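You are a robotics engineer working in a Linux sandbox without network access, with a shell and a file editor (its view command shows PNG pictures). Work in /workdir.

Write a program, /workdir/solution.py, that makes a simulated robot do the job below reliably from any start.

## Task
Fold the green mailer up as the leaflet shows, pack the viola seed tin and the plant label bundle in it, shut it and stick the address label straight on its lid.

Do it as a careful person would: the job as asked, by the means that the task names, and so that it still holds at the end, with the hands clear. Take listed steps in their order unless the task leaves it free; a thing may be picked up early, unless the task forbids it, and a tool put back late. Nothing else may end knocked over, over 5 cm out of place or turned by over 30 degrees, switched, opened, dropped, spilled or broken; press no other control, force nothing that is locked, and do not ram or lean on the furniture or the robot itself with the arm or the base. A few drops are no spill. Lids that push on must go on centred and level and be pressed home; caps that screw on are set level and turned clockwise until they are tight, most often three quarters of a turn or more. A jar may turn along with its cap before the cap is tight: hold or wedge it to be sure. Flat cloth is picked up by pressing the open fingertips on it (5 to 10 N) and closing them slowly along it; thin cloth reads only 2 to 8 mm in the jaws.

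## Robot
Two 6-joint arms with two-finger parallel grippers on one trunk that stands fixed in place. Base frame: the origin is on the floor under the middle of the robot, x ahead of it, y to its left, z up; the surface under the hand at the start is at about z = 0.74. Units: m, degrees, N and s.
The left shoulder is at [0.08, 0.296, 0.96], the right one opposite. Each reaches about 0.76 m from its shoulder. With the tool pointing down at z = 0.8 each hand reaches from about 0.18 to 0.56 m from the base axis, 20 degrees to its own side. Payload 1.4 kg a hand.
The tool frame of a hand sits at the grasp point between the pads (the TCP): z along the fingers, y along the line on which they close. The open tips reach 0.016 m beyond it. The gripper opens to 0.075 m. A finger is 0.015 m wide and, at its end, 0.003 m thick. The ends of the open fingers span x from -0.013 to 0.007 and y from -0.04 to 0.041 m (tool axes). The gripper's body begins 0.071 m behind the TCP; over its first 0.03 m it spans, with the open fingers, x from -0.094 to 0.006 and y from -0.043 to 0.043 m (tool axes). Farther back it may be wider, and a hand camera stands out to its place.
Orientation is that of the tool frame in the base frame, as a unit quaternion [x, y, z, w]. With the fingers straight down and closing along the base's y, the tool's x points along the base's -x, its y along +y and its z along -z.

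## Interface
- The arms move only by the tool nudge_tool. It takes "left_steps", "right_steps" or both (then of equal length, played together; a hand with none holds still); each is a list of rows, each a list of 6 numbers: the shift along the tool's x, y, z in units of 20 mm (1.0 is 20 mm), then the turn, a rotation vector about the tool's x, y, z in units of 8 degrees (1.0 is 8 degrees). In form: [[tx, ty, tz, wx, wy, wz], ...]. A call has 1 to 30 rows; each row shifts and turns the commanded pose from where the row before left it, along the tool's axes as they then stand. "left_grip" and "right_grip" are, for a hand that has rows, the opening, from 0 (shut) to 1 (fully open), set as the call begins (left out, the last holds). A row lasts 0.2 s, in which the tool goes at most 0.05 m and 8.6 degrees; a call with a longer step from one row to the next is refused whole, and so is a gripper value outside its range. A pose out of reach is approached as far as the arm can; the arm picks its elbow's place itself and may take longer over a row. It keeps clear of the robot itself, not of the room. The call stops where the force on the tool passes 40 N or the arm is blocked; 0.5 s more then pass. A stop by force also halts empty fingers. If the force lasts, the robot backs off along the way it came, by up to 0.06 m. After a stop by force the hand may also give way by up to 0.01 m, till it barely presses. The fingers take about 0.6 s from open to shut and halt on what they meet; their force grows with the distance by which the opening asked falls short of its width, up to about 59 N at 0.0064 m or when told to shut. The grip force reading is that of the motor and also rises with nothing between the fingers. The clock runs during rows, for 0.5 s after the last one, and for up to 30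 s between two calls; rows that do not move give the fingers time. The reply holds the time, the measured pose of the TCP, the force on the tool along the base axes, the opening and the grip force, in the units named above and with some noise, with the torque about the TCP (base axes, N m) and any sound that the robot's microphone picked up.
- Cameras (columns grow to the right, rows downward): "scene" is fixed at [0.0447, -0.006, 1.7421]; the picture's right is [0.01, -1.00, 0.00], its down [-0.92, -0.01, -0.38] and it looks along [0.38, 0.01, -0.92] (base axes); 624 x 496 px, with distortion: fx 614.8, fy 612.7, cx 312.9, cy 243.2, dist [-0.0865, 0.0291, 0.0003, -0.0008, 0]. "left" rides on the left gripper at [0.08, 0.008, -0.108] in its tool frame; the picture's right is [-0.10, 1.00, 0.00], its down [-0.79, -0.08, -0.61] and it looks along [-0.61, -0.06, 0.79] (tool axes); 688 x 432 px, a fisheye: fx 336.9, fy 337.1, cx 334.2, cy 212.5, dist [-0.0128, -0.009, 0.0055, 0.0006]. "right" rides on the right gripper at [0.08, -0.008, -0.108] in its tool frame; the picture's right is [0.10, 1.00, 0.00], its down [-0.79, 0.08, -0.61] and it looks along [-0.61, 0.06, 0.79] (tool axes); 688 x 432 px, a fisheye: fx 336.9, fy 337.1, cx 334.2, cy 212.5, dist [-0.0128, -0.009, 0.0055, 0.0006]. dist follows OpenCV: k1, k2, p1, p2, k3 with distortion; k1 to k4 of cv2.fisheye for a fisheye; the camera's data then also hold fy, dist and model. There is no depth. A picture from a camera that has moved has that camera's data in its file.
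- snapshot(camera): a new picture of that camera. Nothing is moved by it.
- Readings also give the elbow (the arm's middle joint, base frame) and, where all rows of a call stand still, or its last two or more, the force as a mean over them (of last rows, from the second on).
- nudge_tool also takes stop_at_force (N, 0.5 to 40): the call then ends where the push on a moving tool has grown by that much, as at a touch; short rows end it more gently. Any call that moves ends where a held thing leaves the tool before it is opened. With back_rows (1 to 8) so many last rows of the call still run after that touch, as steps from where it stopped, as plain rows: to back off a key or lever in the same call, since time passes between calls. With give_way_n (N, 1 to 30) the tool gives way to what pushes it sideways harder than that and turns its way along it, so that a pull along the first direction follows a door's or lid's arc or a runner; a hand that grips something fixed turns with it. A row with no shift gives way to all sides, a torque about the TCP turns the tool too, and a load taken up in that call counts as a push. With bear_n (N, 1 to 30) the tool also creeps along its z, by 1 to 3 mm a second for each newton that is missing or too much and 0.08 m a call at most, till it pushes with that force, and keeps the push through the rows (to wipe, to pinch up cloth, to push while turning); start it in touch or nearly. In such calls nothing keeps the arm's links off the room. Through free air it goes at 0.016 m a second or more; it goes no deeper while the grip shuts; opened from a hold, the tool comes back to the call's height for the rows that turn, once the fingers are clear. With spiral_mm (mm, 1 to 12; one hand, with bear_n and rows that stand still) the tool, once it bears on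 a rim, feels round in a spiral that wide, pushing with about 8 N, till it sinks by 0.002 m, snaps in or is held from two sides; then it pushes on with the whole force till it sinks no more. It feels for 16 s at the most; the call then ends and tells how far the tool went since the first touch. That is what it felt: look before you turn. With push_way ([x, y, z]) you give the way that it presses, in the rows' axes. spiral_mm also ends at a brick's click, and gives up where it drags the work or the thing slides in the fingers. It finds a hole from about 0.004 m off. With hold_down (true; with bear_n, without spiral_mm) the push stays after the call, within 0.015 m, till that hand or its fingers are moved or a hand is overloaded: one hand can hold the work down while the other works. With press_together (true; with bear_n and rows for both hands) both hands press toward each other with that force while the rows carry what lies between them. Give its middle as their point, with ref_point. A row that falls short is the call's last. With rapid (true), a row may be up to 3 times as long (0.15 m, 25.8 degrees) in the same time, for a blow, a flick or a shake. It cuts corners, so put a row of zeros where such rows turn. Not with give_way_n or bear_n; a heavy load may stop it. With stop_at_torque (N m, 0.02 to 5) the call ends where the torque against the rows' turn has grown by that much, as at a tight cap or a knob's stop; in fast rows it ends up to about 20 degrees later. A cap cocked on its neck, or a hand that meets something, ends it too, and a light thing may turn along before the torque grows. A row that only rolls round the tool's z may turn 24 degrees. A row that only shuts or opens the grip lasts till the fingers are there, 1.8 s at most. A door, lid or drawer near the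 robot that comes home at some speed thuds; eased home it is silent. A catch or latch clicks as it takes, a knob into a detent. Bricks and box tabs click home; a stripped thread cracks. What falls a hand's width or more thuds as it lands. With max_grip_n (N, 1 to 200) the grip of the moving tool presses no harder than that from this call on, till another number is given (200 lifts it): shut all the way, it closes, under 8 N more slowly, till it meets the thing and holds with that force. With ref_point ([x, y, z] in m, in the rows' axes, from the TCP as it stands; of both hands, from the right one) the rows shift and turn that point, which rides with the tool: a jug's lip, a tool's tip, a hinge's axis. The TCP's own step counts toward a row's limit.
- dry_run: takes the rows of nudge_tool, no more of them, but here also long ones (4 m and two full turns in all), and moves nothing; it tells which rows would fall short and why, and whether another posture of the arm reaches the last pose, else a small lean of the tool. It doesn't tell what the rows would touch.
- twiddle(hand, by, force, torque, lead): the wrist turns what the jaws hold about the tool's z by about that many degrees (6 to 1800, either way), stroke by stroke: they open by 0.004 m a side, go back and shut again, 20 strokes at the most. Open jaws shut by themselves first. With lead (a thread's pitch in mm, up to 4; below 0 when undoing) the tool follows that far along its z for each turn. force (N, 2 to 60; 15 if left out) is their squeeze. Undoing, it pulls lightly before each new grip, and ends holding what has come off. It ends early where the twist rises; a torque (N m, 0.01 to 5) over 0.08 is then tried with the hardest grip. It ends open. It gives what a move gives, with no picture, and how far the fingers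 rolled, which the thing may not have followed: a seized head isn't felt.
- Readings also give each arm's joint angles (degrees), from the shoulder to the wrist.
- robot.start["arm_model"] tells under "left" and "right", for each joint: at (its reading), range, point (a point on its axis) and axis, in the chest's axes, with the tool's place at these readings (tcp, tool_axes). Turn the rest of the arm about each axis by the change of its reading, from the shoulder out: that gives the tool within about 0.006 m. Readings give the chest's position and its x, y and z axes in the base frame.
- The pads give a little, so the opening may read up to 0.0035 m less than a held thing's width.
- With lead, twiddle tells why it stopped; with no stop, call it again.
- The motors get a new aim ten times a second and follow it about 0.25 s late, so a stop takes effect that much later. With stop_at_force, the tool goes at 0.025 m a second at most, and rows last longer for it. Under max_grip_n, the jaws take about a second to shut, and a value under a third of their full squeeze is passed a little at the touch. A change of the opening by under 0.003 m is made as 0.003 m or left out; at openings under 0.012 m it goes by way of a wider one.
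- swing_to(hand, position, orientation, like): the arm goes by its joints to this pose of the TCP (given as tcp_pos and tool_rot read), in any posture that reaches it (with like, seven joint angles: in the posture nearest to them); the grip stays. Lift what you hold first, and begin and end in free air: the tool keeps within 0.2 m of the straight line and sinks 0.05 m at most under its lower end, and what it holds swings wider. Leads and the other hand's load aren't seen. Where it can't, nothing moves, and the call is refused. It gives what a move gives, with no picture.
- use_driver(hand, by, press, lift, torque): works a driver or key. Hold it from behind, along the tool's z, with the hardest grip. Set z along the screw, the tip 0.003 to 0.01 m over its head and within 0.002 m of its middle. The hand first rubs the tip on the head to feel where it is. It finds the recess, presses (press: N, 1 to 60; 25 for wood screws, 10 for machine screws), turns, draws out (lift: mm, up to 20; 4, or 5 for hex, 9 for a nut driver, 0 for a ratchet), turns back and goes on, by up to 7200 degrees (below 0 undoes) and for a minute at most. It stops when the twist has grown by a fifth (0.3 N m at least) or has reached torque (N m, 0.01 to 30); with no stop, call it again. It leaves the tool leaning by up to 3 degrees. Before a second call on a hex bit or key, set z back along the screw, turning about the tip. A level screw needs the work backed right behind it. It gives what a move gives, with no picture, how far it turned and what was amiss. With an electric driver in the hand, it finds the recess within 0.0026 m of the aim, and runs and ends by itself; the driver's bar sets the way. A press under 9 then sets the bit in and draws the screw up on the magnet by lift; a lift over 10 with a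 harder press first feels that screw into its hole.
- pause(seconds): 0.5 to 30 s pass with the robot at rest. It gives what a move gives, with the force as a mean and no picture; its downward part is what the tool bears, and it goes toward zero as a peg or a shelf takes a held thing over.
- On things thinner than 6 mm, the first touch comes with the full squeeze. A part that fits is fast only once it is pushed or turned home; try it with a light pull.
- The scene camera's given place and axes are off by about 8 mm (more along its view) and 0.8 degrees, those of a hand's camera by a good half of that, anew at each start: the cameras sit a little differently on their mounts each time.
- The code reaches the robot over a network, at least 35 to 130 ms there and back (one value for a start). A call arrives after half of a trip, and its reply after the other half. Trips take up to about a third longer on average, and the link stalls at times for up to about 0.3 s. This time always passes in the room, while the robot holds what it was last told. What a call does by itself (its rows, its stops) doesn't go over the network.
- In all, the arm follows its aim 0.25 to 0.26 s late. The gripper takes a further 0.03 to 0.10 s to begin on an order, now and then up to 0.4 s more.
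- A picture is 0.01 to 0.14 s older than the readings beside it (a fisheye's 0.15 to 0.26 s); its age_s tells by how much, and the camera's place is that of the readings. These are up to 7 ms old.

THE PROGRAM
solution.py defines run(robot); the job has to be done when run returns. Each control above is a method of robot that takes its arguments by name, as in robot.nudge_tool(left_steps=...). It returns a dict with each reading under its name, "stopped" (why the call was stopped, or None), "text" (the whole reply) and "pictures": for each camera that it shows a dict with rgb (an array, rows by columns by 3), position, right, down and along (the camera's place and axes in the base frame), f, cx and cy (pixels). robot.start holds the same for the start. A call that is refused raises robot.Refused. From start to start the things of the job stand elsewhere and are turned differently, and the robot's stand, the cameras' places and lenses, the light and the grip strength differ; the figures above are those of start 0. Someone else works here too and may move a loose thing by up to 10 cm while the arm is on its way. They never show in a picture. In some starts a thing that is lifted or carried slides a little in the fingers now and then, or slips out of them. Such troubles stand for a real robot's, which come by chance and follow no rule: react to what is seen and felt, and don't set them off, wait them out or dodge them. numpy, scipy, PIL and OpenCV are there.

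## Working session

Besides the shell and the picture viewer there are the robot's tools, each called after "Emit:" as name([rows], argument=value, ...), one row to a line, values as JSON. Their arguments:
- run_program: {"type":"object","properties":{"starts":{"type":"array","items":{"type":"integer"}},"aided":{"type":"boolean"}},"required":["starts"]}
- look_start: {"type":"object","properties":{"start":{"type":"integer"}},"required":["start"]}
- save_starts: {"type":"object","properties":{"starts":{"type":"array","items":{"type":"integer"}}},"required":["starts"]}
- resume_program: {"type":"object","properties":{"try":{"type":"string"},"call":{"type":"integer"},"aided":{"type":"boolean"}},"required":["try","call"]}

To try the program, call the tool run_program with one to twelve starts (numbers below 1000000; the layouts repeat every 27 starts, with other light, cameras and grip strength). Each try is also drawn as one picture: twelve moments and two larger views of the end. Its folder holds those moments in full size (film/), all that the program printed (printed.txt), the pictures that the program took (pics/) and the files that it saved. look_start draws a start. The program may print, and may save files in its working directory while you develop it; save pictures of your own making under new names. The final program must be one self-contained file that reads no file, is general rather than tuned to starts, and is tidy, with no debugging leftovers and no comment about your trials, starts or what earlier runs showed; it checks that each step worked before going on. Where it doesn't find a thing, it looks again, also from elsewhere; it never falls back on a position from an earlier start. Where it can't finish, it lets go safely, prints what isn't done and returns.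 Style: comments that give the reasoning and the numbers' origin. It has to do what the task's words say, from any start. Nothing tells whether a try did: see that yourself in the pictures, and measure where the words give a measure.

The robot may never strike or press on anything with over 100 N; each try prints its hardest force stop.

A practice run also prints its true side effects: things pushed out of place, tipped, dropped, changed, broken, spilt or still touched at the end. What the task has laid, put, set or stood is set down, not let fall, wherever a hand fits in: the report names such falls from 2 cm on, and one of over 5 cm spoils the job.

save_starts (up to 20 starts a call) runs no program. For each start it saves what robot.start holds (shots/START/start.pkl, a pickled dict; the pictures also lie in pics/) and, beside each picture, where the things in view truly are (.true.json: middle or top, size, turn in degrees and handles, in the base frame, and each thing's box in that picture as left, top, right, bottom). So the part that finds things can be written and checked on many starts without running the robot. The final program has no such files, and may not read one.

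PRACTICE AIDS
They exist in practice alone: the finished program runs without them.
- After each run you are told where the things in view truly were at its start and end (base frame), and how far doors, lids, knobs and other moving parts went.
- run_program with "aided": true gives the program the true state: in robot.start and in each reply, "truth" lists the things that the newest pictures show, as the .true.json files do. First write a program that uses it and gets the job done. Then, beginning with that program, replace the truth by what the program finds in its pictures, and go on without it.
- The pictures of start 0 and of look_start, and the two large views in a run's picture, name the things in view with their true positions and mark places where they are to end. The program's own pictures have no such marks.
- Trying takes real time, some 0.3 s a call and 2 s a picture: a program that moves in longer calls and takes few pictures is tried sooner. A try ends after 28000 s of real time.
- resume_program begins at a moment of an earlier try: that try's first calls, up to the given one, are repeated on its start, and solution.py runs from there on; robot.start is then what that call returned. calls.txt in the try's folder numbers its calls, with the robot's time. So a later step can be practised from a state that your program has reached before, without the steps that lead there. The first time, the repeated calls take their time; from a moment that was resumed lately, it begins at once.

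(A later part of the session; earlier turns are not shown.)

```bash
cd /workdir && wc -l src/*.py && cat src/7_fold.py
```

```text
   190 src/1_base.py
   218 src/2_vision.py
   223 src/3_arm.py
   299 src/4_rig.py
    91 src/5_watch.py
   167 src/6_survey.py
   493 src/7_fold.py
   303 src/8_pack.py
   149 src/9_label.py
   255 src/A_job.py
  2388 total
# ---------------------------------------------------------------------------- folding

PAD = vec(5, OPEN / 2, 16)  # the front corner of the outer finger's pad, with the jaws open
READY = To(vec(-20, 195, 120), leaning(10, -25))  # beside the mailer, with all of it in view
OVERLOOK = To(vec(-15, 180, 190), leaning(0, -25, -90))  # from there the front wall is not seen edge-on
SIDE_HOLD = To(vec(-15, 89.5, 30), leaning(40, 0))  # leaning well clear of the upright lid


def finger(offset):
    """The end of the finger that stands this far out along the closing line."""
    return vec(-3, offset, 16)


def jaws_on(panel, u, v, approach, flip=1, **angles):
    """Jaws on a panel's point, coming from a given direction."""
    return spot(panel, u, v, **angles), pointing(-unit(approach), -flip * facing(panel, **angles))


def flap_in_line(parent, approach, **angles):
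    """The angle at which a side flap of that panel points along the approach."""
    return np.degrees(np.arctan2(approach @ facing(parent, **angles), approach[1]))


class Holder(Surveyor):
    """Holding the mailer still, and shifting it."""

    def stand_by(self, arms, place):
        """Near the chest, or when much turned, the mailer's own frame would be a poor guide."""
        x, y, yaw = self.mailer.pose
        frame = flat_frame(max(x, 350), y, np.clip(yaw, -15, 15))
        self.move({arm: [place._replace(push=0)] for arm in arms}, frame=frame, stride=35, still=AT_REST // 2)
        for arm in arms:
            if norm(self.at(arm, frame=frame) - place.point) > 6:  # the count of the command has gone astray
                self.settle(arm)
                self.go(arm, place, frame=frame)

    def ready(self, *arms):
        self.stand_by(arms, READY)

    def side_views(self, *arms):
        """Pictures from above the side walls; the hands end ready."""
        self.ready(*arms)
        self.stand_by(arms, OVERLOOK)
        pictures = [self.picture(arm.name) for arm in arms]
        self.ready(*arms)
        return pictures

    def pin(self, arm, u, v, turn, force, gap=41, via=()):
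        """Press the card on the table with both fingertips; one alone would let it swivel."""
        if arm.push.any():
            self.unpin(arm)
        self.go(arm, *via, To(vec(u, v, 28), turn), gap=gap, stride=30)
        self.go(arm, To(vec(u, v, 11)), To(vec(u, v, 3), rows=3), To(push=-force * Z, rows=5))
        self.look()
        self.check(norm(self.at(arm)[:2] - (u, v)) < 20, 'the mailer was not under the hand')

    def unpin(self, arm, *then):
        self.go(arm, To(push=0), To(self.aimed_at(arm) + 24 * Z), *then)

    def hold_floor(self, arm, u=8, v=33, turn=leaning(34, -6), gap=41):
        """In over the side, between the ears, leaning away from the upright lid."""
        self.pin(arm, u, v, turn, 13, gap, via=[To(vec(-30, 150, 100), turn), To(vec(u - 28, v, 90))])

    def leave_floor(self, arm):
        self.unpin(arm, To(vec(-20, 45, 90)), To(vec(-25, 150, 105)))
        self.ready(arm)

    def grip_side(self, arm):
        """Pinch a finished side wall, which is 9 mm thick. A folded wing would come within 14 mm
        of the hand's body, and nearer as the lid sways, so then the hand stays that much farther back."""
        hold = SIDE_HOLD.point - 14 * (self.angles(arm)['wing'] > 45) * SIDE_HOLD.turn[:, 2]
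        self.go(arm, To(SIDE_HOLD.point + vec(-40, 0, 70), SIDE_HOLD.turn), gap=36, stride=30)
        self.go(arm, To(hold + vec(-10, 0, 30)), To(hold), stride=12, still=1)
        self.pinch(arm, 40, between=(6, 13))

    def hold_side(self, arm):
        self.grip_side(arm)
        self.go(arm, To(push=-14 * Z))
        self.look()

    def leave_side(self, arm):
        point = self.at(arm)
        self.go(arm, To(point + 3 * Z, push=0, rows=3))
        self.go(arm, To(rows=2), To(vec(point[0] - 30, point[1], 95)), gap=30)
        self.ready(arm)

    def slide(self, arm, pose):
        """Move the tray by a side wall."""
        self.stand_by([self.other(arm)], READY._replace(point=READY.point + norm(pose[:2] - self.mailer.pose[:2]) * Y))
        self.grip_side(arm)
        point, turn = arm.local(arm.true_pose(arm.q), self.mailer.frame, TIP)
        self.mailer = Mailer(pose, self.mailer.angles)
        self.go(arm, To(point + 2 * Z, turn), stride=15, still=1)
        self.leave_side(arm)
        self.ready(self.other(arm))
        self.look()

    def drag(self, grip, lean, pose):
        """Slide the blank under a fingertip on each side. It trails, so the hands go a little farther."""
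        (origin, axes), goal = self.mailer.frame, flat_frame(*pose)
        ends = {arm: arm.mirror @ axes.T @ (goal[0] + goal[1] @ arm.mirror @ grip - origin) for arm in self.arms}
        rows = 4 + int(max(norm(end - grip) for end in ends.values()) / 12)
        turn = leaning(lean, -20, -80)
        self.move({arm: [To(grip + vec(0, 30, 80), turn), To(grip + 30 * Z)] for arm in ends}, gap=0, stride=35)
        self.move({arm: [To(grip + 11 * Z), To(grip + 3 * Z, rows=2), To(push=-6 * Z)] for arm in ends})
        self.move({arm: [To(push=3.5 * unit(end - grip) - 6 * Z),
                         To(end + 7 * unit(end - grip) + 3 * Z, arm.mirror @ axes.T @ goal[1] @ arm.mirror @ turn, rows=rows),
                         To(rows=2), To(end + 3 * Z, push=-4 * Z), To(push=0), To(end + 40 * Z)] for arm, end in ends.items()})
        self.mailer = Mailer(pose, self.mailer.angles)
        self.ready(*self.arms)
        self.look()

    def ways_to_shift(self):
        """Each is a method and its arguments, to which the new pose is to be added."""
        if self.mailer.angles['lid'] > 80:
            return [(Holder.drag, vec(0, 62, 61), lean) for lean in (0, 18)]
        finished = [(Holder.slide, arm) for arm in self.arms if arm.own('outer') in self.locked]
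        back = self.mailer.angles['back']
        grips = [(vec(0, 135, 0), lean) for lean in (0, 18) if lean or back < 60]
        grips += [(vec(82, 112, 0), lean) for lean in (0, 18) if back < 8]
        return finished or [(Holder.drag, *grip) for grip in grips]


class Folder(Holder):
    """The folds. Card springs back to about 0.6 of the farthest it was held for 15 s, so each
    crease is taken far past its place and held there."""

    def prise(self, arm, panel, u, edge, lean, shares, farthest, thrust, lift):
        """Card that lies flat cannot be pinched. Pushed against its cut edge, a pad has friction
        enough to lift it and set a first fold. shares say how the creases split that fold."""
        helper = self.other(arm)
        bearing = helper.push[2] * Z
        self.go(arm, To(vec(u, edge + 30, 90)), To(vec(u, edge + 10, 30), leaning(lean, -14, 15)), tip=PAD, gap=OPEN, stride=30)
        self.go(arm, To(vec(u, edge + 4, 7)), To(vec(u, edge + 4, -1), push=-2 * Z, rows=3), tip=PAD, still=1)
        self.expect(arm, **{name: 0.45 * share * farthest for name, share in shares.items()})
        # The fingertip may stick on the table short of the edge; too hard a push makes it jump over.
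        for force in (3, 5, 7, 9):
            self.move({arm: [To(vec(u, edge - 3, -1), push=vec(0, -force, -2.5), rows=3)],
                       helper: [To(push=bearing - force / 3 * Y, rows=3)]}, tip=PAD, still=1)
            if self.at(arm, PAD)[1] < edge - 1 - 0.45 * force:  # the arm bends 0.45 mm a newton unread
                break
        self.mark(f'edge{force}')
        self.move({arm: [To(push=vec(0, -thrust, -2), rows=3)], helper: [To(push=bearing - thrust / 2 * Y, rows=3)]}, tip=PAD)
        # From 30 degrees on friction matters less and less, and the thrust fades.
        slopes = np.arange(0, farthest + 1, 7)
        thrusts = thrust * np.interp(slopes, (35, 80), (1, 0.3))
        self.move({arm: [To(spot(panel, u, edge, 0, **{name: share * a for name, share in shares.items()}) - 3 * Z,
                            push=about(X, a) @ vec(0, -t, lift), rows=1) for a, t in zip(slopes, thrusts)],
                   helper: [To(push=bearing - t * np.cos(np.radians(a)) / 2 * Y, rows=1) for a, t in zip(slopes, thrusts)]},
                  tip=PAD)
        self.mark('prised')
        self.move({arm: [To(self.at(arm, PAD) + vec(0, 20, 12), push=0), To(vec(u, edge + 25, 85))],
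                   helper: [To(push=bearing, rows=2)]}, tip=PAD)
        self.look()

    def edge_height(self, arm, panel, u, edge):
        return spot(panel, u, edge, 0, **self.angles(arm))[2]

    def prise_up(self, arm, panel, u, edge, *how):
        """Until a finger fits under the edge."""
        for shift in (0, -6, 6, 0):
            if self.edge_height(arm, panel, u, edge) < 14:
                self.prise(arm, panel, u + shift, edge, *how)
        self.check(self.edge_height(arm, panel, u, edge) >= 14, f'the {arm.own(panel)} flap would not lift')

    def grip_flap(self, arm, grip, edge, squeeze, gap=24):
        """Bring the lower finger in under the edge of a prised flap, then pinch it."""
        lower = TIP - gap / 2 * np.sign(grip.turn[2, 1]) * Y
        under = vec(edge[0], edge[1] + 3, max(edge[2] - 12, 7))
        end = grip.point + grip.turn @ (lower - TIP)
        self.go(arm, To(under + vec(0, 22, 45), grip.turn), To(under + vec(0, 10, 5)), tip=lower, gap=gap)
        self.go(arm, To(under), To(np.r_[end[:2], max(end[2], 6)]), tip=lower, stride=8, still=1)
        self.pinch(arm, squeeze, grip._replace(rows=3))

    def grip_raised(self, arm, grip, squeeze, gap, away, middle):
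        """Along the fingers onto a flap that stands clear of the table. It need not lie in line
        with them: the jaws pass on both sides of its middle and bend it into line as they shut."""
        _, closing, fingers = grip.turn.T
        astride = grip.point + closing * (closing @ (middle - grip.point))
        self.go(arm, To(astride - away * fingers, grip.turn), gap=gap)
        self.go(arm, To(astride), stride=11, still=1)
        self.pinch(arm, squeeze, grip._replace(rows=3))

    def let_go(self, arm, gap, away):
        point, turn = arm.local(arm.aim, self.mailer.frame, TIP)
        self.go(arm, To(rows=2), To(point - away * turn[:, 2]), gap=gap)

    # ------------------------------------------------------------------------ back and front walls

    @staticmethod
    def on_wing(wall, push=None, slant=-0.1, lid=-3):
        """Jaws on the lid's wing, whose crease turns as the wall rises so that the wrist need not."""
        angles, approach = dict(back=wall, lid=lid), unit(vec(slant, 0.8, 0.6))
        return To(*jaws_on('wing', 170, 102, approach, wing=flap_in_line('lid', approach, **angles), **angles), push)

    def grip_wing(self, arm, squeeze=22):
        now = self.angles(arm)
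        self.grip_raised(arm, self.on_wing(now['back'], slant=0, lid=now['lid']), squeeze, 41, 75, spot('wing', 175, 118, **now))
        return now['back']

    def lift_back_wall(self, arm):
        """By the lid's wing, which is a long lever: 3.3 N there yields the wall's crease."""
        helper, wall = self.other(arm), self.angles(arm)['back']
        if wall > 35:
            return
        if wall < 8 and self.edge_height(arm, 'wing', 178, 133.7) < 14:
            self.pin(helper, 150, 40, leaning(15, -25, -90), 18, gap=30, via=[To(vec(60, 100, 90))])
            self.prise_up(arm, 'wing', 178, 133.7, 15, dict(wing=1), 77, 13, 4)
        self.pin(helper, 5, 45, leaning(22, -8, -90), 17, gap=0)
        if wall < 8:
            self.grip_flap(arm, self.on_wing(0, lid=0), spot('wing', 175, 133.7, 0, **self.angles(arm)), 22)
        else:
            self.grip_wing(arm)
        self.expect(arm, back=48, wing=12)
        self.go(arm, *[self.on_wing(a, min(3.3, a / 4) * facing('back', back=a)) for a in np.linspace(wall, 98, 14)[1:]],
                stride=10)
        self.hold_still(arm, 8)
        self.go(arm, *[self.on_wing(a, (a - 56) / 13 * facing('back', back=a)) for a in np.linspace(98, 56, 6)])
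        self.let_go(arm, 45, 60)
        self.unpin(helper, To(vec(-10, 120, 80)))
        self.ready(*self.arms)
        self.confirm(arm, back=30)

    def overfold_back_wall(self, arm):
        """The lid comes down over the floor, so the helper holds its own side flap. The push goes
        downward as soon as it can, which keeps the blank from turning."""
        def pressing(wall, share=1.0):
            across = 3.3 * facing('back', back=wall)
            down = -3.5 / max(0.58, abs(np.cos(np.radians(wall)))) * Z
            return self.on_wing(wall, share * (across + np.clip((wall - 95) / 25, 0, 1) * (down - across)), slant=0)

        helper = self.other(arm)
        self.pin(helper, 10, 140, leaning(12, -30), 17, gap=0)
        wall = self.grip_wing(arm)
        self.expect(arm, back=88, lid=4, wing=-4, back_ear=-15, back_ear_r=-15)
        self.go(arm, *[pressing(a, min(1, (a - wall) / 40)) for a in np.linspace(wall, 166, 17)[1:]], stride=10, still=1)
        self.hold_still(arm, 20)
        self.go(arm, *[pressing(a, (a - 98) / 68) for a in np.linspace(166, 98, 10)])
        self.let_go(arm, 45, 60)
        self.unpin(helper)
        self.ready(*self.arms)
        self.confirm(arm, back=78)

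    @staticmethod
    def on_ear(wall, flip=1, slant=0.0):
        approach = unit(vec(slant, 0.8, 0.6))
        return To(*jaws_on('front_ear', -88, 108, approach, flip, front=wall,
                           front_ear=flap_in_line('front', approach, front=wall)))

    def grip_ear(self, arm, *how):
        now = self.angles(arm)
        self.grip_raised(arm, self.on_ear(now['front'], *how), 50, 38, 55, spot('front_ear', -88, 122, **now))
        return now['front']

    def lift_front_wall(self, arm):
        """By its ear. The wrist's roll ends at 104 degrees."""
        wall = self.angles(arm)['front']
        if wall < 15:
            self.grip_flap(arm, self.on_ear(0), spot('front_ear', -85, 138, 0, **self.angles(arm)), 50)
        else:
            self.grip_ear(arm)
        self.expect(arm, front=50, front_ear=25)
        self.go(arm, *[self.on_ear(a, slant=max(0, a - 80) / 200) for a in np.linspace(wall, 104, 14)[1:]], stride=10, still=1)
        self.hold_still(arm, 0.5)
        self.go(arm, *[self.on_ear(a) for a in np.linspace(90, 56, 5)])
        self.let_go(arm, 34, 55)
        self.confirm(arm, front=35)

    def fold_front_wall(self, arm):
        """Once it is lifted, the same hold with the hand half a turn back takes the wall as far as it goes."""
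        helper = self.other(arm)
        if self.angles(arm)['front'] < 15 and self.edge_height(arm, 'front_ear', -78, 138) < 14:
            self.pin(helper, -76, 108, leaning(16, -20, -90), 14, gap=26)  # in line with the thrust
            self.prise_up(arm, 'front_ear', -78, 138, 10, dict(front_ear=1), 77, 10, 2.5)
            self.unpin(helper)
        self.hold_floor(helper, 18, 40, leaning(27, 0), OPEN)
        if self.angles(arm)['front'] < 35:
            self.lift_front_wall(arm)
        wall = self.grip_ear(arm, -1, -0.15)
        self.expect(arm, front=85, front_ear=0)
        self.go(arm, *[self.on_ear(a, -1, -0.15) for a in np.linspace(wall, 160, 14)[1:]], stride=10, still=1)
        self.hold_still(arm, 20)
        self.go(arm, *[self.on_ear(a, -1, -0.15) for a in np.linspace(160, 97, 8)[1:]])
        self.let_go(arm, 45, 60)
        self.ready(arm)
        self.leave_floor(helper)
        self.confirm(arm, *self.side_views(*self.arms), front=72)

    # ------------------------------------------------------------------------ ears

    def fold_ear(self, arm, wall):
        """Sweep the ear round with the shut fingertips until it nearly lies on its wall."""
        ear, lean = wall + '_ear', min(self.angles(arm)[wall], 82)  # the first touch pushes the wall out
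        # At the back, the lean keeps the hand's body from getting behind the lid's wing.
        u, turn, farthest, force = (78.5, leaning(38, -35, 25), 168, 2.5) if wall == 'back' else (-78.5, leaning(0, -22), 152, 2)

        def behind(angle, share=0.0, radius=34, off=5):
            angles = {wall: lean, ear: angle}
            return To(spot(ear, u, EAR_V + radius, -off, **angles), turn, share * force * facing(ear, **angles))

        first = min(-15, self.angles(arm)[ear])  # the wall's overfold has bent it back
        outside = behind(first, 0, 75, 12)
        self.go(arm, To(outside.point + 50 * Z, turn), outside, behind(first, 0, 34, 12), gap=0)
        self.expect(arm, **{wall: 72, ear: 95})
        self.go(arm, *[behind(a, 1) for a in np.linspace(10, farthest, 15)], still=1)
        self.mark(ear)
        self.wait(15)
        clear = behind(80, 0, 34, 25)
        self.go(arm, *[behind(a, (a - 90) / 75) for a in np.linspace(farthest, 90, 5)], clear,
                To(clear.point + vec(-20 * (u > 0), 30, 50)))
        self.confirm(arm, *self.side_views(arm), **{ear: 78})

    def fold_ears(self, arm):
        self.hold_floor(self.other(arm))
        for wall in ('front', 'back'):
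            if self.angles(arm)[wall + '_ear'] < 78:
                self.fold_ear(arm, wall)
        self.leave_floor(self.other(arm))

    # ------------------------------------------------------------------------ side walls

    def seat_front_wall(self, arm):
        """A folded crease stays anywhere within some 20 degrees, and the ears' sweep pushed it out."""
        def outside(wall, force=0):
            return To(spot('front', -98.5, 62, -5, front=wall), leaning(15, -20), force * X)

        start = outside(min(75, self.angles(arm)['front']) - 25)
        self.expect(arm, front=86)
        self.go(arm, To(start.point + vec(0, 30, 60), start.turn), start, outside(80, 1), outside(95, 2), gap=0, still=1)
        self.mark('seat')
        self.go(arm, To(start.point + 10 * X, push=0), To(start.point + vec(0, 40, 60)), READY)

    def seat_back_wall(self, arm):
        """By the wing, and a little short of upright, which keeps the wing out of the side flap's way."""
        now = self.angles(arm)
        self.grip_wing(arm, 50)
        if now['wing'] > 8:
            self.expect(arm, wing=-4)
            self.go(arm, *[self.on_wing(now['back'], 0, slant, now['lid']) for slant in (0.25, 0.5, 0.65)], stride=6, still=1)
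            self.hold_still(arm, 8)
        self.expect(arm, back=83)
        self.go(arm, self.on_wing(91, facing('back', back=91), 0.1, 4), stride=6, still=2)
        self.mark('seat')
        self.go(arm, self.on_wing(83, 0, 0.1, 5), stride=6)
        self.let_go(arm, 30, 70)
        self.ready(arm)

    def push_lid_back(self, arm):
        """Once a side wall holds the back wall, a push on the wing bends both it and the lid backward."""
        now = self.angles(arm)

        def before(share, force, off=4):
            angles = dict(back=88, lid=now['lid'] - share * (now['lid'] + 22), wing=now['wing'] - share * (now['wing'] + 25))
            return To(spot('wing', 170, 107, THICKNESS + off, **angles), leaning(28, -22), -force * facing('wing', **angles))

        start = before(0, 0, 20)
        self.go(arm, To(start.point + vec(-15, 25, 55), start.turn), start, gap=0)
        self.expect(arm, lid=-2, wing=-6)
        self.go(arm, *[before(share, 5 * share) for share in np.linspace(0.2, 1, 5)], still=1)
        self.mark('lid')
        self.wait(8)
        # Outward first: a finger that has slid off the wing's end would pull it forward again.
        self.go(arm, before(0.8, 0), To(before(0.8, 0).point + vec(0, 50, 15)), To(vec(20, 165, 130)), READY)

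    def make_way(self, arm):
        """The ears only lie level, under the side wall's fold, while their walls are near upright.
        And the side flap, which reaches to u = 50, has to rise in front of the wing."""
        for _ in range(3 * (self.angles(arm)['outer'] < 70)):
            now, fixed = self.angles(arm), self.other(arm).own('outer') in self.locked
            in_the_way = spot('wing', 173, 133.7, **now)[0] < 54
            needs = [(self.seat_front_wall, now['front'] < 84 and not fixed),
                     (self.seat_back_wall, (now['back'] < 80 or in_the_way) and not fixed),
                     (self.push_lid_back, in_the_way and fixed)]
            if not any(needed for _, needed in needs):
                return
            for remedy, needed in needs:
                if needed:
                    remedy(arm)
            self.look()

    def raise_side(self, arm):
        """Curl the rim up, pinch it and stand the whole flap up, which folds the outer wall's foot."""
        def on_rim(outer, curl, force=0):
            angles = dict(outer=outer, top=curl / 2, inner=curl / 2)
            point, turn = jaws_on('inner', 0, 200, folded('inner', angles)[1][:, 1], **angles)
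            return To(point, turn @ about(Y, -22), force * facing('outer', **angles))

        # The two creases at the wall's top are half as stiff as its foot's, so they take most of it.
        self.prise_up(arm, 'inner', -6, RIM_V, 22, dict(outer=0.16, top=0.42, inner=0.42), 84, 8, 2.2)
        now = self.angles(arm)
        if self.edge_height(arm, 'inner', 0, RIM_V) > 42:
            outer, curl = now['outer'], min(now['top'] + now['inner'], 110 - now['outer'])
            grip = on_rim(outer, curl)._replace(point=spot('inner', 0, 200, **now))
            self.grip_raised(arm, grip, 30, 38, 50, spot('inner', 0, 210, **now))
        else:
            outer, curl, grip = 0, 36, on_rim(0, 36)
            self.go(arm, To(vec(-8, 245, 70), grip.turn), To(vec(-8, 245, 30)), To(vec(-8, 235, 9)), To(vec(0, 203, 9), rows=3),
                    tip=TIP - 19 * np.sign(grip.turn[2, 1]) * Y, gap=38)
            self.go(arm, grip._replace(rows=3), still=1)
            self.pinch(arm, 30)
        self.expect(arm, outer=38, top=10, inner=8, wing=now['wing'])
        self.go(arm, *[on_rim(outer + t * (88 - outer), np.interp(t, [0, 0.57, 1], [curl, 0.4 * curl, 6]), 2)
                       for t in np.linspace(0, 1, 12)[1:]], still=1)
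        self.hold_still(arm, 0.5)
        self.go(arm, *[on_rim(a, 12) for a in (75, 62, 52)])
        self.let_go(arm, 50, 50)
        self.confirm(arm, outer=30)

    def roll_side(self, arm):
        """The inner finger pushes the flap upright and bends it over; then the jaws straddle the wall,
        slide down it and squeeze it double, and a push down clicks the tabs into the floor."""
        def behind(outer, curl, force=3):
            angles = dict(outer=outer, top=curl - 15, inner=15)
            return To(spot('inner', 0, INNER_V + 18, -3, **angles), leaning(31, -28), force * facing('inner', **angles))

        now = self.angles(arm)
        curl = np.clip(now['top'] + now['inner'] - 10, 17, 90)
        start = behind(min(50, now['outer'] + 4), curl)
        self.go(arm, To(start.point + vec(0, 45, 50), start.turn), To(start.point + vec(0, 30, -5)),
                To(start.point + vec(0, 5, -3)), tip=finger(-26.5), gap=49.5)
        self.expect(arm, outer=90, top=82, inner=98)
        self.go(arm, *[behind(a, curl + 3) for a in (55, 70, 85, 92)], *[behind(92, a, 5.5) for a in np.linspace(curl, 105, 6)[1:]],
                tip=finger(-26.5), still=1)
        self.mark('arc')
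        self.go(arm, To(vec(0, 94, 48), leaning(31, -20), vec(0, -1, -3), 3), tip=finger(18), gap=36, still=1)
        self.go(arm, To(vec(0, 95, 24), leaning(31, -6), vec(0, -1, -2), 4), To(vec(0, 95, 17), leaning(31, 0), 0, 2),
                tip=finger(18), still=1)
        self.mark('down')
        for squeeze in (12, 12, 18):
            self.go(arm, To(vec(0, 90, 15), rows=3), gap=0, still=5)
            self.mark('squeezed')
            # A hard squeeze locks the layers by friction. Jaws that have jammed do not take a new limit.
            self.go(arm, gap=0, squeeze=squeeze, still=2)
            for force in (10, 16, 22):
                if arm.squeeze < 25 and self.sounds.count('click') < 2:
                    self.go(arm, To(vec(0, 90, 14), push=-force * Z, rows=2), still=1)
                    self.mark(force)
            if self.sounds.count('click') >= 2:
                break
            self.go(arm, To(push=0))
            self.go(arm, To(rows=2), To(vec(0, 90, 18)), gap=12.5)
        self.leave_side(arm)

    def press_side(self, arm):
        """The tabs click with the inner wall still 1 mm high. A push on its top edge takes it the rest
        of the way. The fingers point a little outward, or their flat ends would rest on the outer wall."""
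        top = vec(-8, 87.5, 63)
        self.go(arm, To(top + vec(-15, 30, 50), leaning(20, 7, -90)), To(top + 12 * Z), gap=0)
        self.go(arm, To(top, rows=3))
        for force in (12, 20):
            self.go(arm, To(push=-force * Z, rows=4), still=1)
            self.mark(f'press{force}')
        self.unpin(arm, To(top + vec(-20, 60, 50)))
        self.ready(arm)

    def lock_side(self, arm):
        """The clicks may go unheard. Then a look tells, for only its tabs keep the wall from springing open."""
        def standing():
            now = self.angles(arm)
            return now['outer'] > 80 and now['top'] + now['inner'] > 160

        self.sounds = ''
        for stage in [self.press_side] if standing() else [self.roll_side, self.press_side]:
            stage(arm)
            if self.sounds.count('click') < 2:
                self.confirm(arm, *self.side_views(arm))
                self.check(standing(), f'the {arm.name} wall sprang open again')
        self.lock(arm, outer=90, top=90, inner=90, front_ear=90, back_ear=90)

    def fold_side(self, arm):
        helper = self.other(arm)
        if self.angles(arm)['outer'] < 22 and min(self.angles(arm)[ear] for ear in ('front_ear', 'back_ear')) < 65:
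            self.fold_ears(arm)
        if helper.own('outer') in self.locked:
            self.hold_side(helper)
        else:
            self.hold_floor(helper)
        if self.angles(arm)['outer'] < 30:
            self.make_way(arm)
            self.raise_side(arm)
        self.make_way(arm)
        if helper.own('outer') not in self.locked:  # on the floor it would be in the way
            self.pin(helper, 0, 130, leaning(32, -12), 12, via=[To(vec(-25, 40, 90)), To(vec(-25, 130, 90))])
            self.make_way(arm)  # its wrist may have brushed the lid
        self.lock_side(arm)
        if helper.own('outer') in self.locked:
            self.leave_side(helper)
        else:
            self.unpin(helper)
            self.ready(helper)
        self.look()
```

```bash
cd /workdir && cat src/A_job.py
```

```text
# ---------------------------------------------------------------------------- the whole job

NOMINAL = (400, 0, 0)
POSE_TICKS = np.arange(260, 471, 10), np.arange(-195, 196, 15), np.arange(-36, 37, 4)
POSES, POSE_SHAPE = grid(*POSE_TICKS), tuple(map(len, POSE_TICKS))
# The room wanted at each joint's ends, and how much a degree less counts. A straight elbow has no
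# reach left for a push; a wrist at its end merely holds the hand askew, which does no harm up to 30 degrees.
EASY_LOW, EASY_HIGH = JOINT_LOW + np.radians([5, 5, 15, 5, 5, 0]), JOINT_HIGH - np.radians([5, 5, 3, 5, 5, 0])
JOINT_WEIGHT = vec(1, 1, 0.35, 0.5, 0.5, 0.15)


def placed(points, poses):
    """Points of the mailer at its nominal pose, with the mailer at each of these poses."""
    axes = Rotation.from_euler('z', poses[:, 2:], degrees=True).as_matrix()
    return (points - flat_frame(*NOMINAL)[0]) @ axes.transpose(0, 2, 1) + (poses * [1, 1, 0] + TABLE_Z * Z)[:, None]


def thinned(rows, step):
    """One row from each cell of that size."""
    return np.unique(np.rint(rows / step), axis=0, return_index=True)[1]


def cell_of(poses):
    cells = np.rint((poses - POSES[0]) / [ticks[1] - ticks[0] for ticks in POSE_TICKS]).astype(int)
    return np.ravel_multi_index(np.moveaxis(cells, -1, 0), POSE_SHAPE, mode='clip')


def steps_from(pose, free):
    """How many cells away each pose is, going through free ones only."""
    steps = np.full(POSE_SHAPE, np.inf)
    steps.flat[cell_of(pose)] = 0
    for _ in range(60):
        steps = np.minimum(steps, np.where(free.reshape(POSE_SHAPE), ndimage.minimum_filter(steps, 3) + 1, np.inf))
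    return steps.ravel()


class Rehearsal(Labeller):
    """Goes through a step without the robot, to tell what it would be like with the mailer elsewhere."""

    def __init__(self, job, step, *arguments):
        self.__dict__.update(job.__dict__)
        self.left, self.right = self.arms = copy(job.left), copy(job.right)
        self.mailer, self.notes = Mailer(NOMINAL, job.mailer.angles), {arm: [] for arm in self.arms}
        self.card = [self.mailer.dots()]
        self.move({arm: [READY._replace(push=0)] for arm in self.arms}, gap=OPEN / 2)
        step(self, *[getattr(self, a.name) if isinstance(a, Arm) else a for a in arguments])

    def move(self, paths, frame=None, tip=TIP, gap=None, **_):
        for arm, steps in paths.items():
            arm.gap = arm.gap if gap is None else gap
            for step in steps:
                end, tool, arm.push = arm.goal(step, frame or self.mailer.frame, arm.mirror @ tip)
                arm.aim = tcp, _ = end - tool @ arm.mirror @ tip, tool
                arm.q = arm.joints_for(tcp, tool)
                fingers = [[x, side * (arm.gap / 2 + y), z, r] for x, y, z, r in FINGER_BALLS for side in (-1, 1)]
                balls = np.vstack([fingers, HAND_BALLS])
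                balls[:, :3] = tcp + balls[:, :3] @ tool.T
                self.notes[arm].append((tcp, tool, balls, chest_guards(*arm.command(arm.q, arm.push, arm.mirror @ tip))))

    def look(self, *_):
        self.mailer, self.expected = self.mailer.with_angles(**self.expected), {}
        self.card.append(self.mailer.dots())

    def picture(self, camera):
        pass

    def sight_at(self, *_):
        return Sighting(1, None, np.zeros(3), 0)

    def call(self, control, **arguments):
        return {'stopped': None}

    def check(self, ok, complaint):
        pass

    def costs(self, poses, reaching_in=False):
        """For each pose, the sum of the squares of what is lacking in reach and in room."""
        if len(poses) > 600:  # in batches, to spare memory
            return np.concatenate([self.costs(part, reaching_in) for part in np.array_split(poses, 20)])
        card, elbow_room = np.vstack(self.card), 55 * reaching_in
        card = card[thinned(card, 22)]
        lacks = [0.5 * (22 + elbow_room - self.room.clearance(placed(card, poses), elbow_room).min(1)),
                 0.5 * (10 + self.room.lookup(self.room.outside, placed(self.mailer.edges[0, :4, 0], poses)).max(1))]
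        turns, standing = Rotation.from_euler('z', poses[:, 2:], degrees=True).as_matrix(), KDTree(self.card[0])
        for arm, notes in self.notes.items():
            tcps, tools, balls, guards = map(np.array, zip(*notes))
            some = thinned(np.c_[tcps, 150 * tools.reshape(-1, 9)], 30)
            hand = placed(tcps[some], poses), turns[:, None] @ tools[some]
            q, motor = arm.joints_for(*hand), arm.motor(*hand)
            beyond = np.degrees(np.maximum(EASY_LOW - q, q - EASY_HIGH)).max(1)
            lacks += list((JOINT_WEIGHT * beyond + 0.5 * np.maximum(beyond - 32, 0)).T)
            lacks.append(0.5 * (14 - arm.chest_room(placed(guards[some].reshape(-1, 3), poses).reshape(len(poses), -1, 4, 3)).min(1)))
            balls = balls.reshape(-1, 4)
            pressing, balls = balls[balls[:, 2] < TABLE_Z + 12, :3], balls[thinned(balls, 16)]
            for room in ((self.room.clearance(placed(balls[:, :3], poses)) - balls[:, 3]).min(1),
                         self.room.clearance(motor).min(1) - MOTOR_RADIUS):
                lacks.append(0.5 * (10 - room) + 0.5 * np.maximum(-room, 0))  # a real knock counts double
            # Where the motor stands depends on the way to the shoulder, so it may meet the upright lid.
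            beside_lid = (motor - (poses * [1, 1, 0] + TABLE_Z * Z)[:, None]) @ turns + self.mailer.frame[0]
            lacks.append(0.5 * (4 + 11 * reaching_in + MOTOR_RADIUS - standing.query(beside_lid, distance_upper_bound=50)[0].min(1)))
            # A finger that presses beyond the table's edge would tip the blank up.
            lacks.append(0.5 * (15 + self.room.lookup(self.room.outside, placed(pressing, poses)).max(1, initial=-99)))
        self.lacks = np.maximum(lacks, 0)
        return (self.lacks ** 2).sum(0)


class Job(Labeller):

    def __init__(self, robot):
        super().__init__(robot)
        self.done = []

    def place_for(self, step, options, reaching_in=False):
        """Shift the mailer to where that step has reach and room enough, unless it has so here.
        options are the arguments that the step may be given, each with a cost of its own; the best
        of them is returned."""
        for thing in self.loose:
            self.notice(thing, self.pictures, 130)
        self.room.update(self.pictures)
        needs, costs = [(Rehearsal(self, step, *option), extra) for option, extra in options.items()], None
        for patience in (9, 30, 80, np.inf):  # each further shift has to be worth more
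            staying = [need.costs(self.mailer.pose[None], reaching_in)[0] + extra for need, extra in needs]
            self.planned(needs[np.argmin(staying)][0], self.mailer.pose, reaching_in)
            if min(staying) < patience:
                break
            if costs is None:  # a shift misses by about a cell, so the neighbours count too
                costs = np.min([ndimage.uniform_filter(need.costs(POSES, reaching_in).reshape(POSE_SHAPE), 3) + extra
                                for need, extra in needs], 0).ravel()
            if not self.shift(costs, min(staying) - patience):
                break
        return list(options)[np.argmin(staying)]

    def shift(self, costs, limit):
        """To the pose that costs least, round what is in the way; not if that costs over the limit."""
        ways = self.ways_to_shift()
        trials = [Rehearsal(self, *way, vec(*NOMINAL)) for way in ways]
        at_end = np.array([trial.costs(POSES) for trial in trials])
        card = trials[0].card[0][thinned(trials[0].card[0], 22)]
        room = self.room.clearance(placed(card, POSES)).min(1)
        free = room >= min(18, room[cell_of(self.mailer.pose)])
        away = steps_from(self.mailer.pose, free)
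        costs = costs + at_end.min(0) / 2 + (away / 9) ** 2 + norm((POSES - NOMINAL) / (40, 60, 16)) ** 2
        goal = POSES[costs.argmin()]
        if costs.min() > limit + 3:
            return False
        to_go = steps_from(goal, free) + norm((POSES - goal) / (100, 100, 30))
        for _ in range(3):
            here = self.mailer.pose
            straight = free[cell_of(here + np.linspace(0.15, 1, 12)[:, None, None] * (POSES - here))].all(0)
            efforts = at_end + [trial.costs(here[None]) for trial in trials]
            best = np.where(straight, to_go + np.sqrt(at_end.min(0)) / 10, np.inf).argmin()
            self.planned(None, POSES[best], goal)
            way, *how = ways[efforts[:, best].argmin()]
            way(self, *how, POSES[best])
            if to_go[best] < 2:
                break
        return True

    def planned(self, *_):
        pass

    def report(self, text):
        print(text)

    def room_at(self, arm, step):
        centres, radii = arm.balls(arm.joints_at(step, self.mailer.frame))
        return (self.room.clearance(centres) - radii).min()

    def withdraw(self):
        """Take the push out, let go of the card and draw the hands back along their fingers, then
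        out to the sides. A hand that cannot go yet tries again once the other has gone."""
        for arm in self.arms:
            arm.resync(arm.sent)
        for arm in 2 * sorted(self.arms, key=lambda arm: arm is self.carrier()):
            try:
                self.move({hand: [To(rows=4)] for hand in self.arms})
                point, turn = arm.local(arm.aim, self.mailer.frame, TIP)
                if point[2] < 100 or point[1] < 150 and point[2] < 230:
                    ways = [To(point - back * turn[:, 2] + up * Z) for back, up in ((70, 10), (50, 40), (30, 70))]
                    self.go(arm, To(rows=2), max(ways, key=lambda way: min(15, self.room_at(arm, way))), stride=12,
                            gap=None if arm is self.carrier() else min(OPEN, arm.gap + 14))
                u, v, z = self.at(arm)
                self.go(arm, To(vec(u, max(v, READY.point[1]), max(z, 100))))
            except Trouble as trouble:
                self.report(f'While backing off: {trouble}.')
                arm.resync(arm.sent)

    def back_off(self):
        """After a mishap the creases may be anywhere, so it takes a good look."""
        if self.room is None:
            return self.park(*self.arms)
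        self.withdraw()
        for arm in self.arms:
            self.settle(arm)
        self.look(*self.side_views(*[arm for arm in self.arms if arm is not self.carrier()]), unsure=True)

    def give_up(self):
        if self.room is not None:
            self.withdraw()
            if self.carrier():
                self.put_back()
        self.park(*self.arms)

    def attempt(self, title, step, options, tries=5):
        for count in range(tries):
            try:
                if count:
                    self.back_off()
                if step in (Job.survey, Job.pack, Job.label):  # these see to the mailer's place themselves
                    step(self, *next(iter(options)))
                else:
                    step(self, *self.place_for(step, options))
                self.done.append(title)
                return
            except Trouble as trouble:
                self.report(f'While trying to {title}: {trouble}.')
        raise Trouble(f'{tries} tries to {title} failed')

    def steps(self):
        """Each with the arguments that it may be given: where there is a choice, either hand."""
        left, right = {(self.left,): 0}, {(self.right,): 0}
        either, now = {**left, **right}, {arm: self.angles(arm) for arm in self.arms}
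        open_sides = {(arm,): 0 for arm in self.arms if arm.own('outer') not in self.locked}
        begun = {(arm,): 0 for arm, in open_sides if now[arm]['top'] + now[arm]['inner'] > 12}
        # A wing that was prised up is flattened again by the hand that folds the back wall by it.
        by_wing = {(arm,): 40 * (now[self.other(arm)]['wing'] > 12) for arm in self.arms}
        return [('find everything', Job.survey, {(): 0}),
                ('lift the back wall', Job.lift_back_wall, by_wing),
                ('fold the back wall', Job.overfold_back_wall, by_wing),
                ('fold the front wall', Job.fold_front_wall, either),
                ('fold the right ears', Job.fold_ears, right),
                ('fold the left ears', Job.fold_ears, left),
                ('fold one side wall', Job.fold_side, begun or open_sides),
                ('fold the other side wall', Job.fold_side, open_sides),
                ('pack the seed tin', Job.pack, {(TIN,): 0}),
                ('pack the label bundle', Job.pack, {(BUNDLE,): 0}),
                ('fold the tuck flap', Job.fold_tuck, either),
                ('fold the left wing', Job.fold_wing, left),
                ('fold the right wing', Job.fold_wing, right),
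                ('shut the lid', Job.shut, either),
                ('stick on the label', Job.label, {(): 0})]

    def finish(self):
        try:
            while len(self.done) < len(self.steps()):
                self.attempt(*self.steps()[len(self.done)])
            print('The mailer is folded, packed, shut and labelled.')
        except (Trouble, ArithmeticError, ValueError, cv2.error) as trouble:
            print(f'Giving up: {trouble}. Not done:', ', '.join(title for title, *_ in self.steps() if title not in self.done))
            with suppress(Trouble):
                self.give_up()


def run(robot):
    Job(robot).finish()
```

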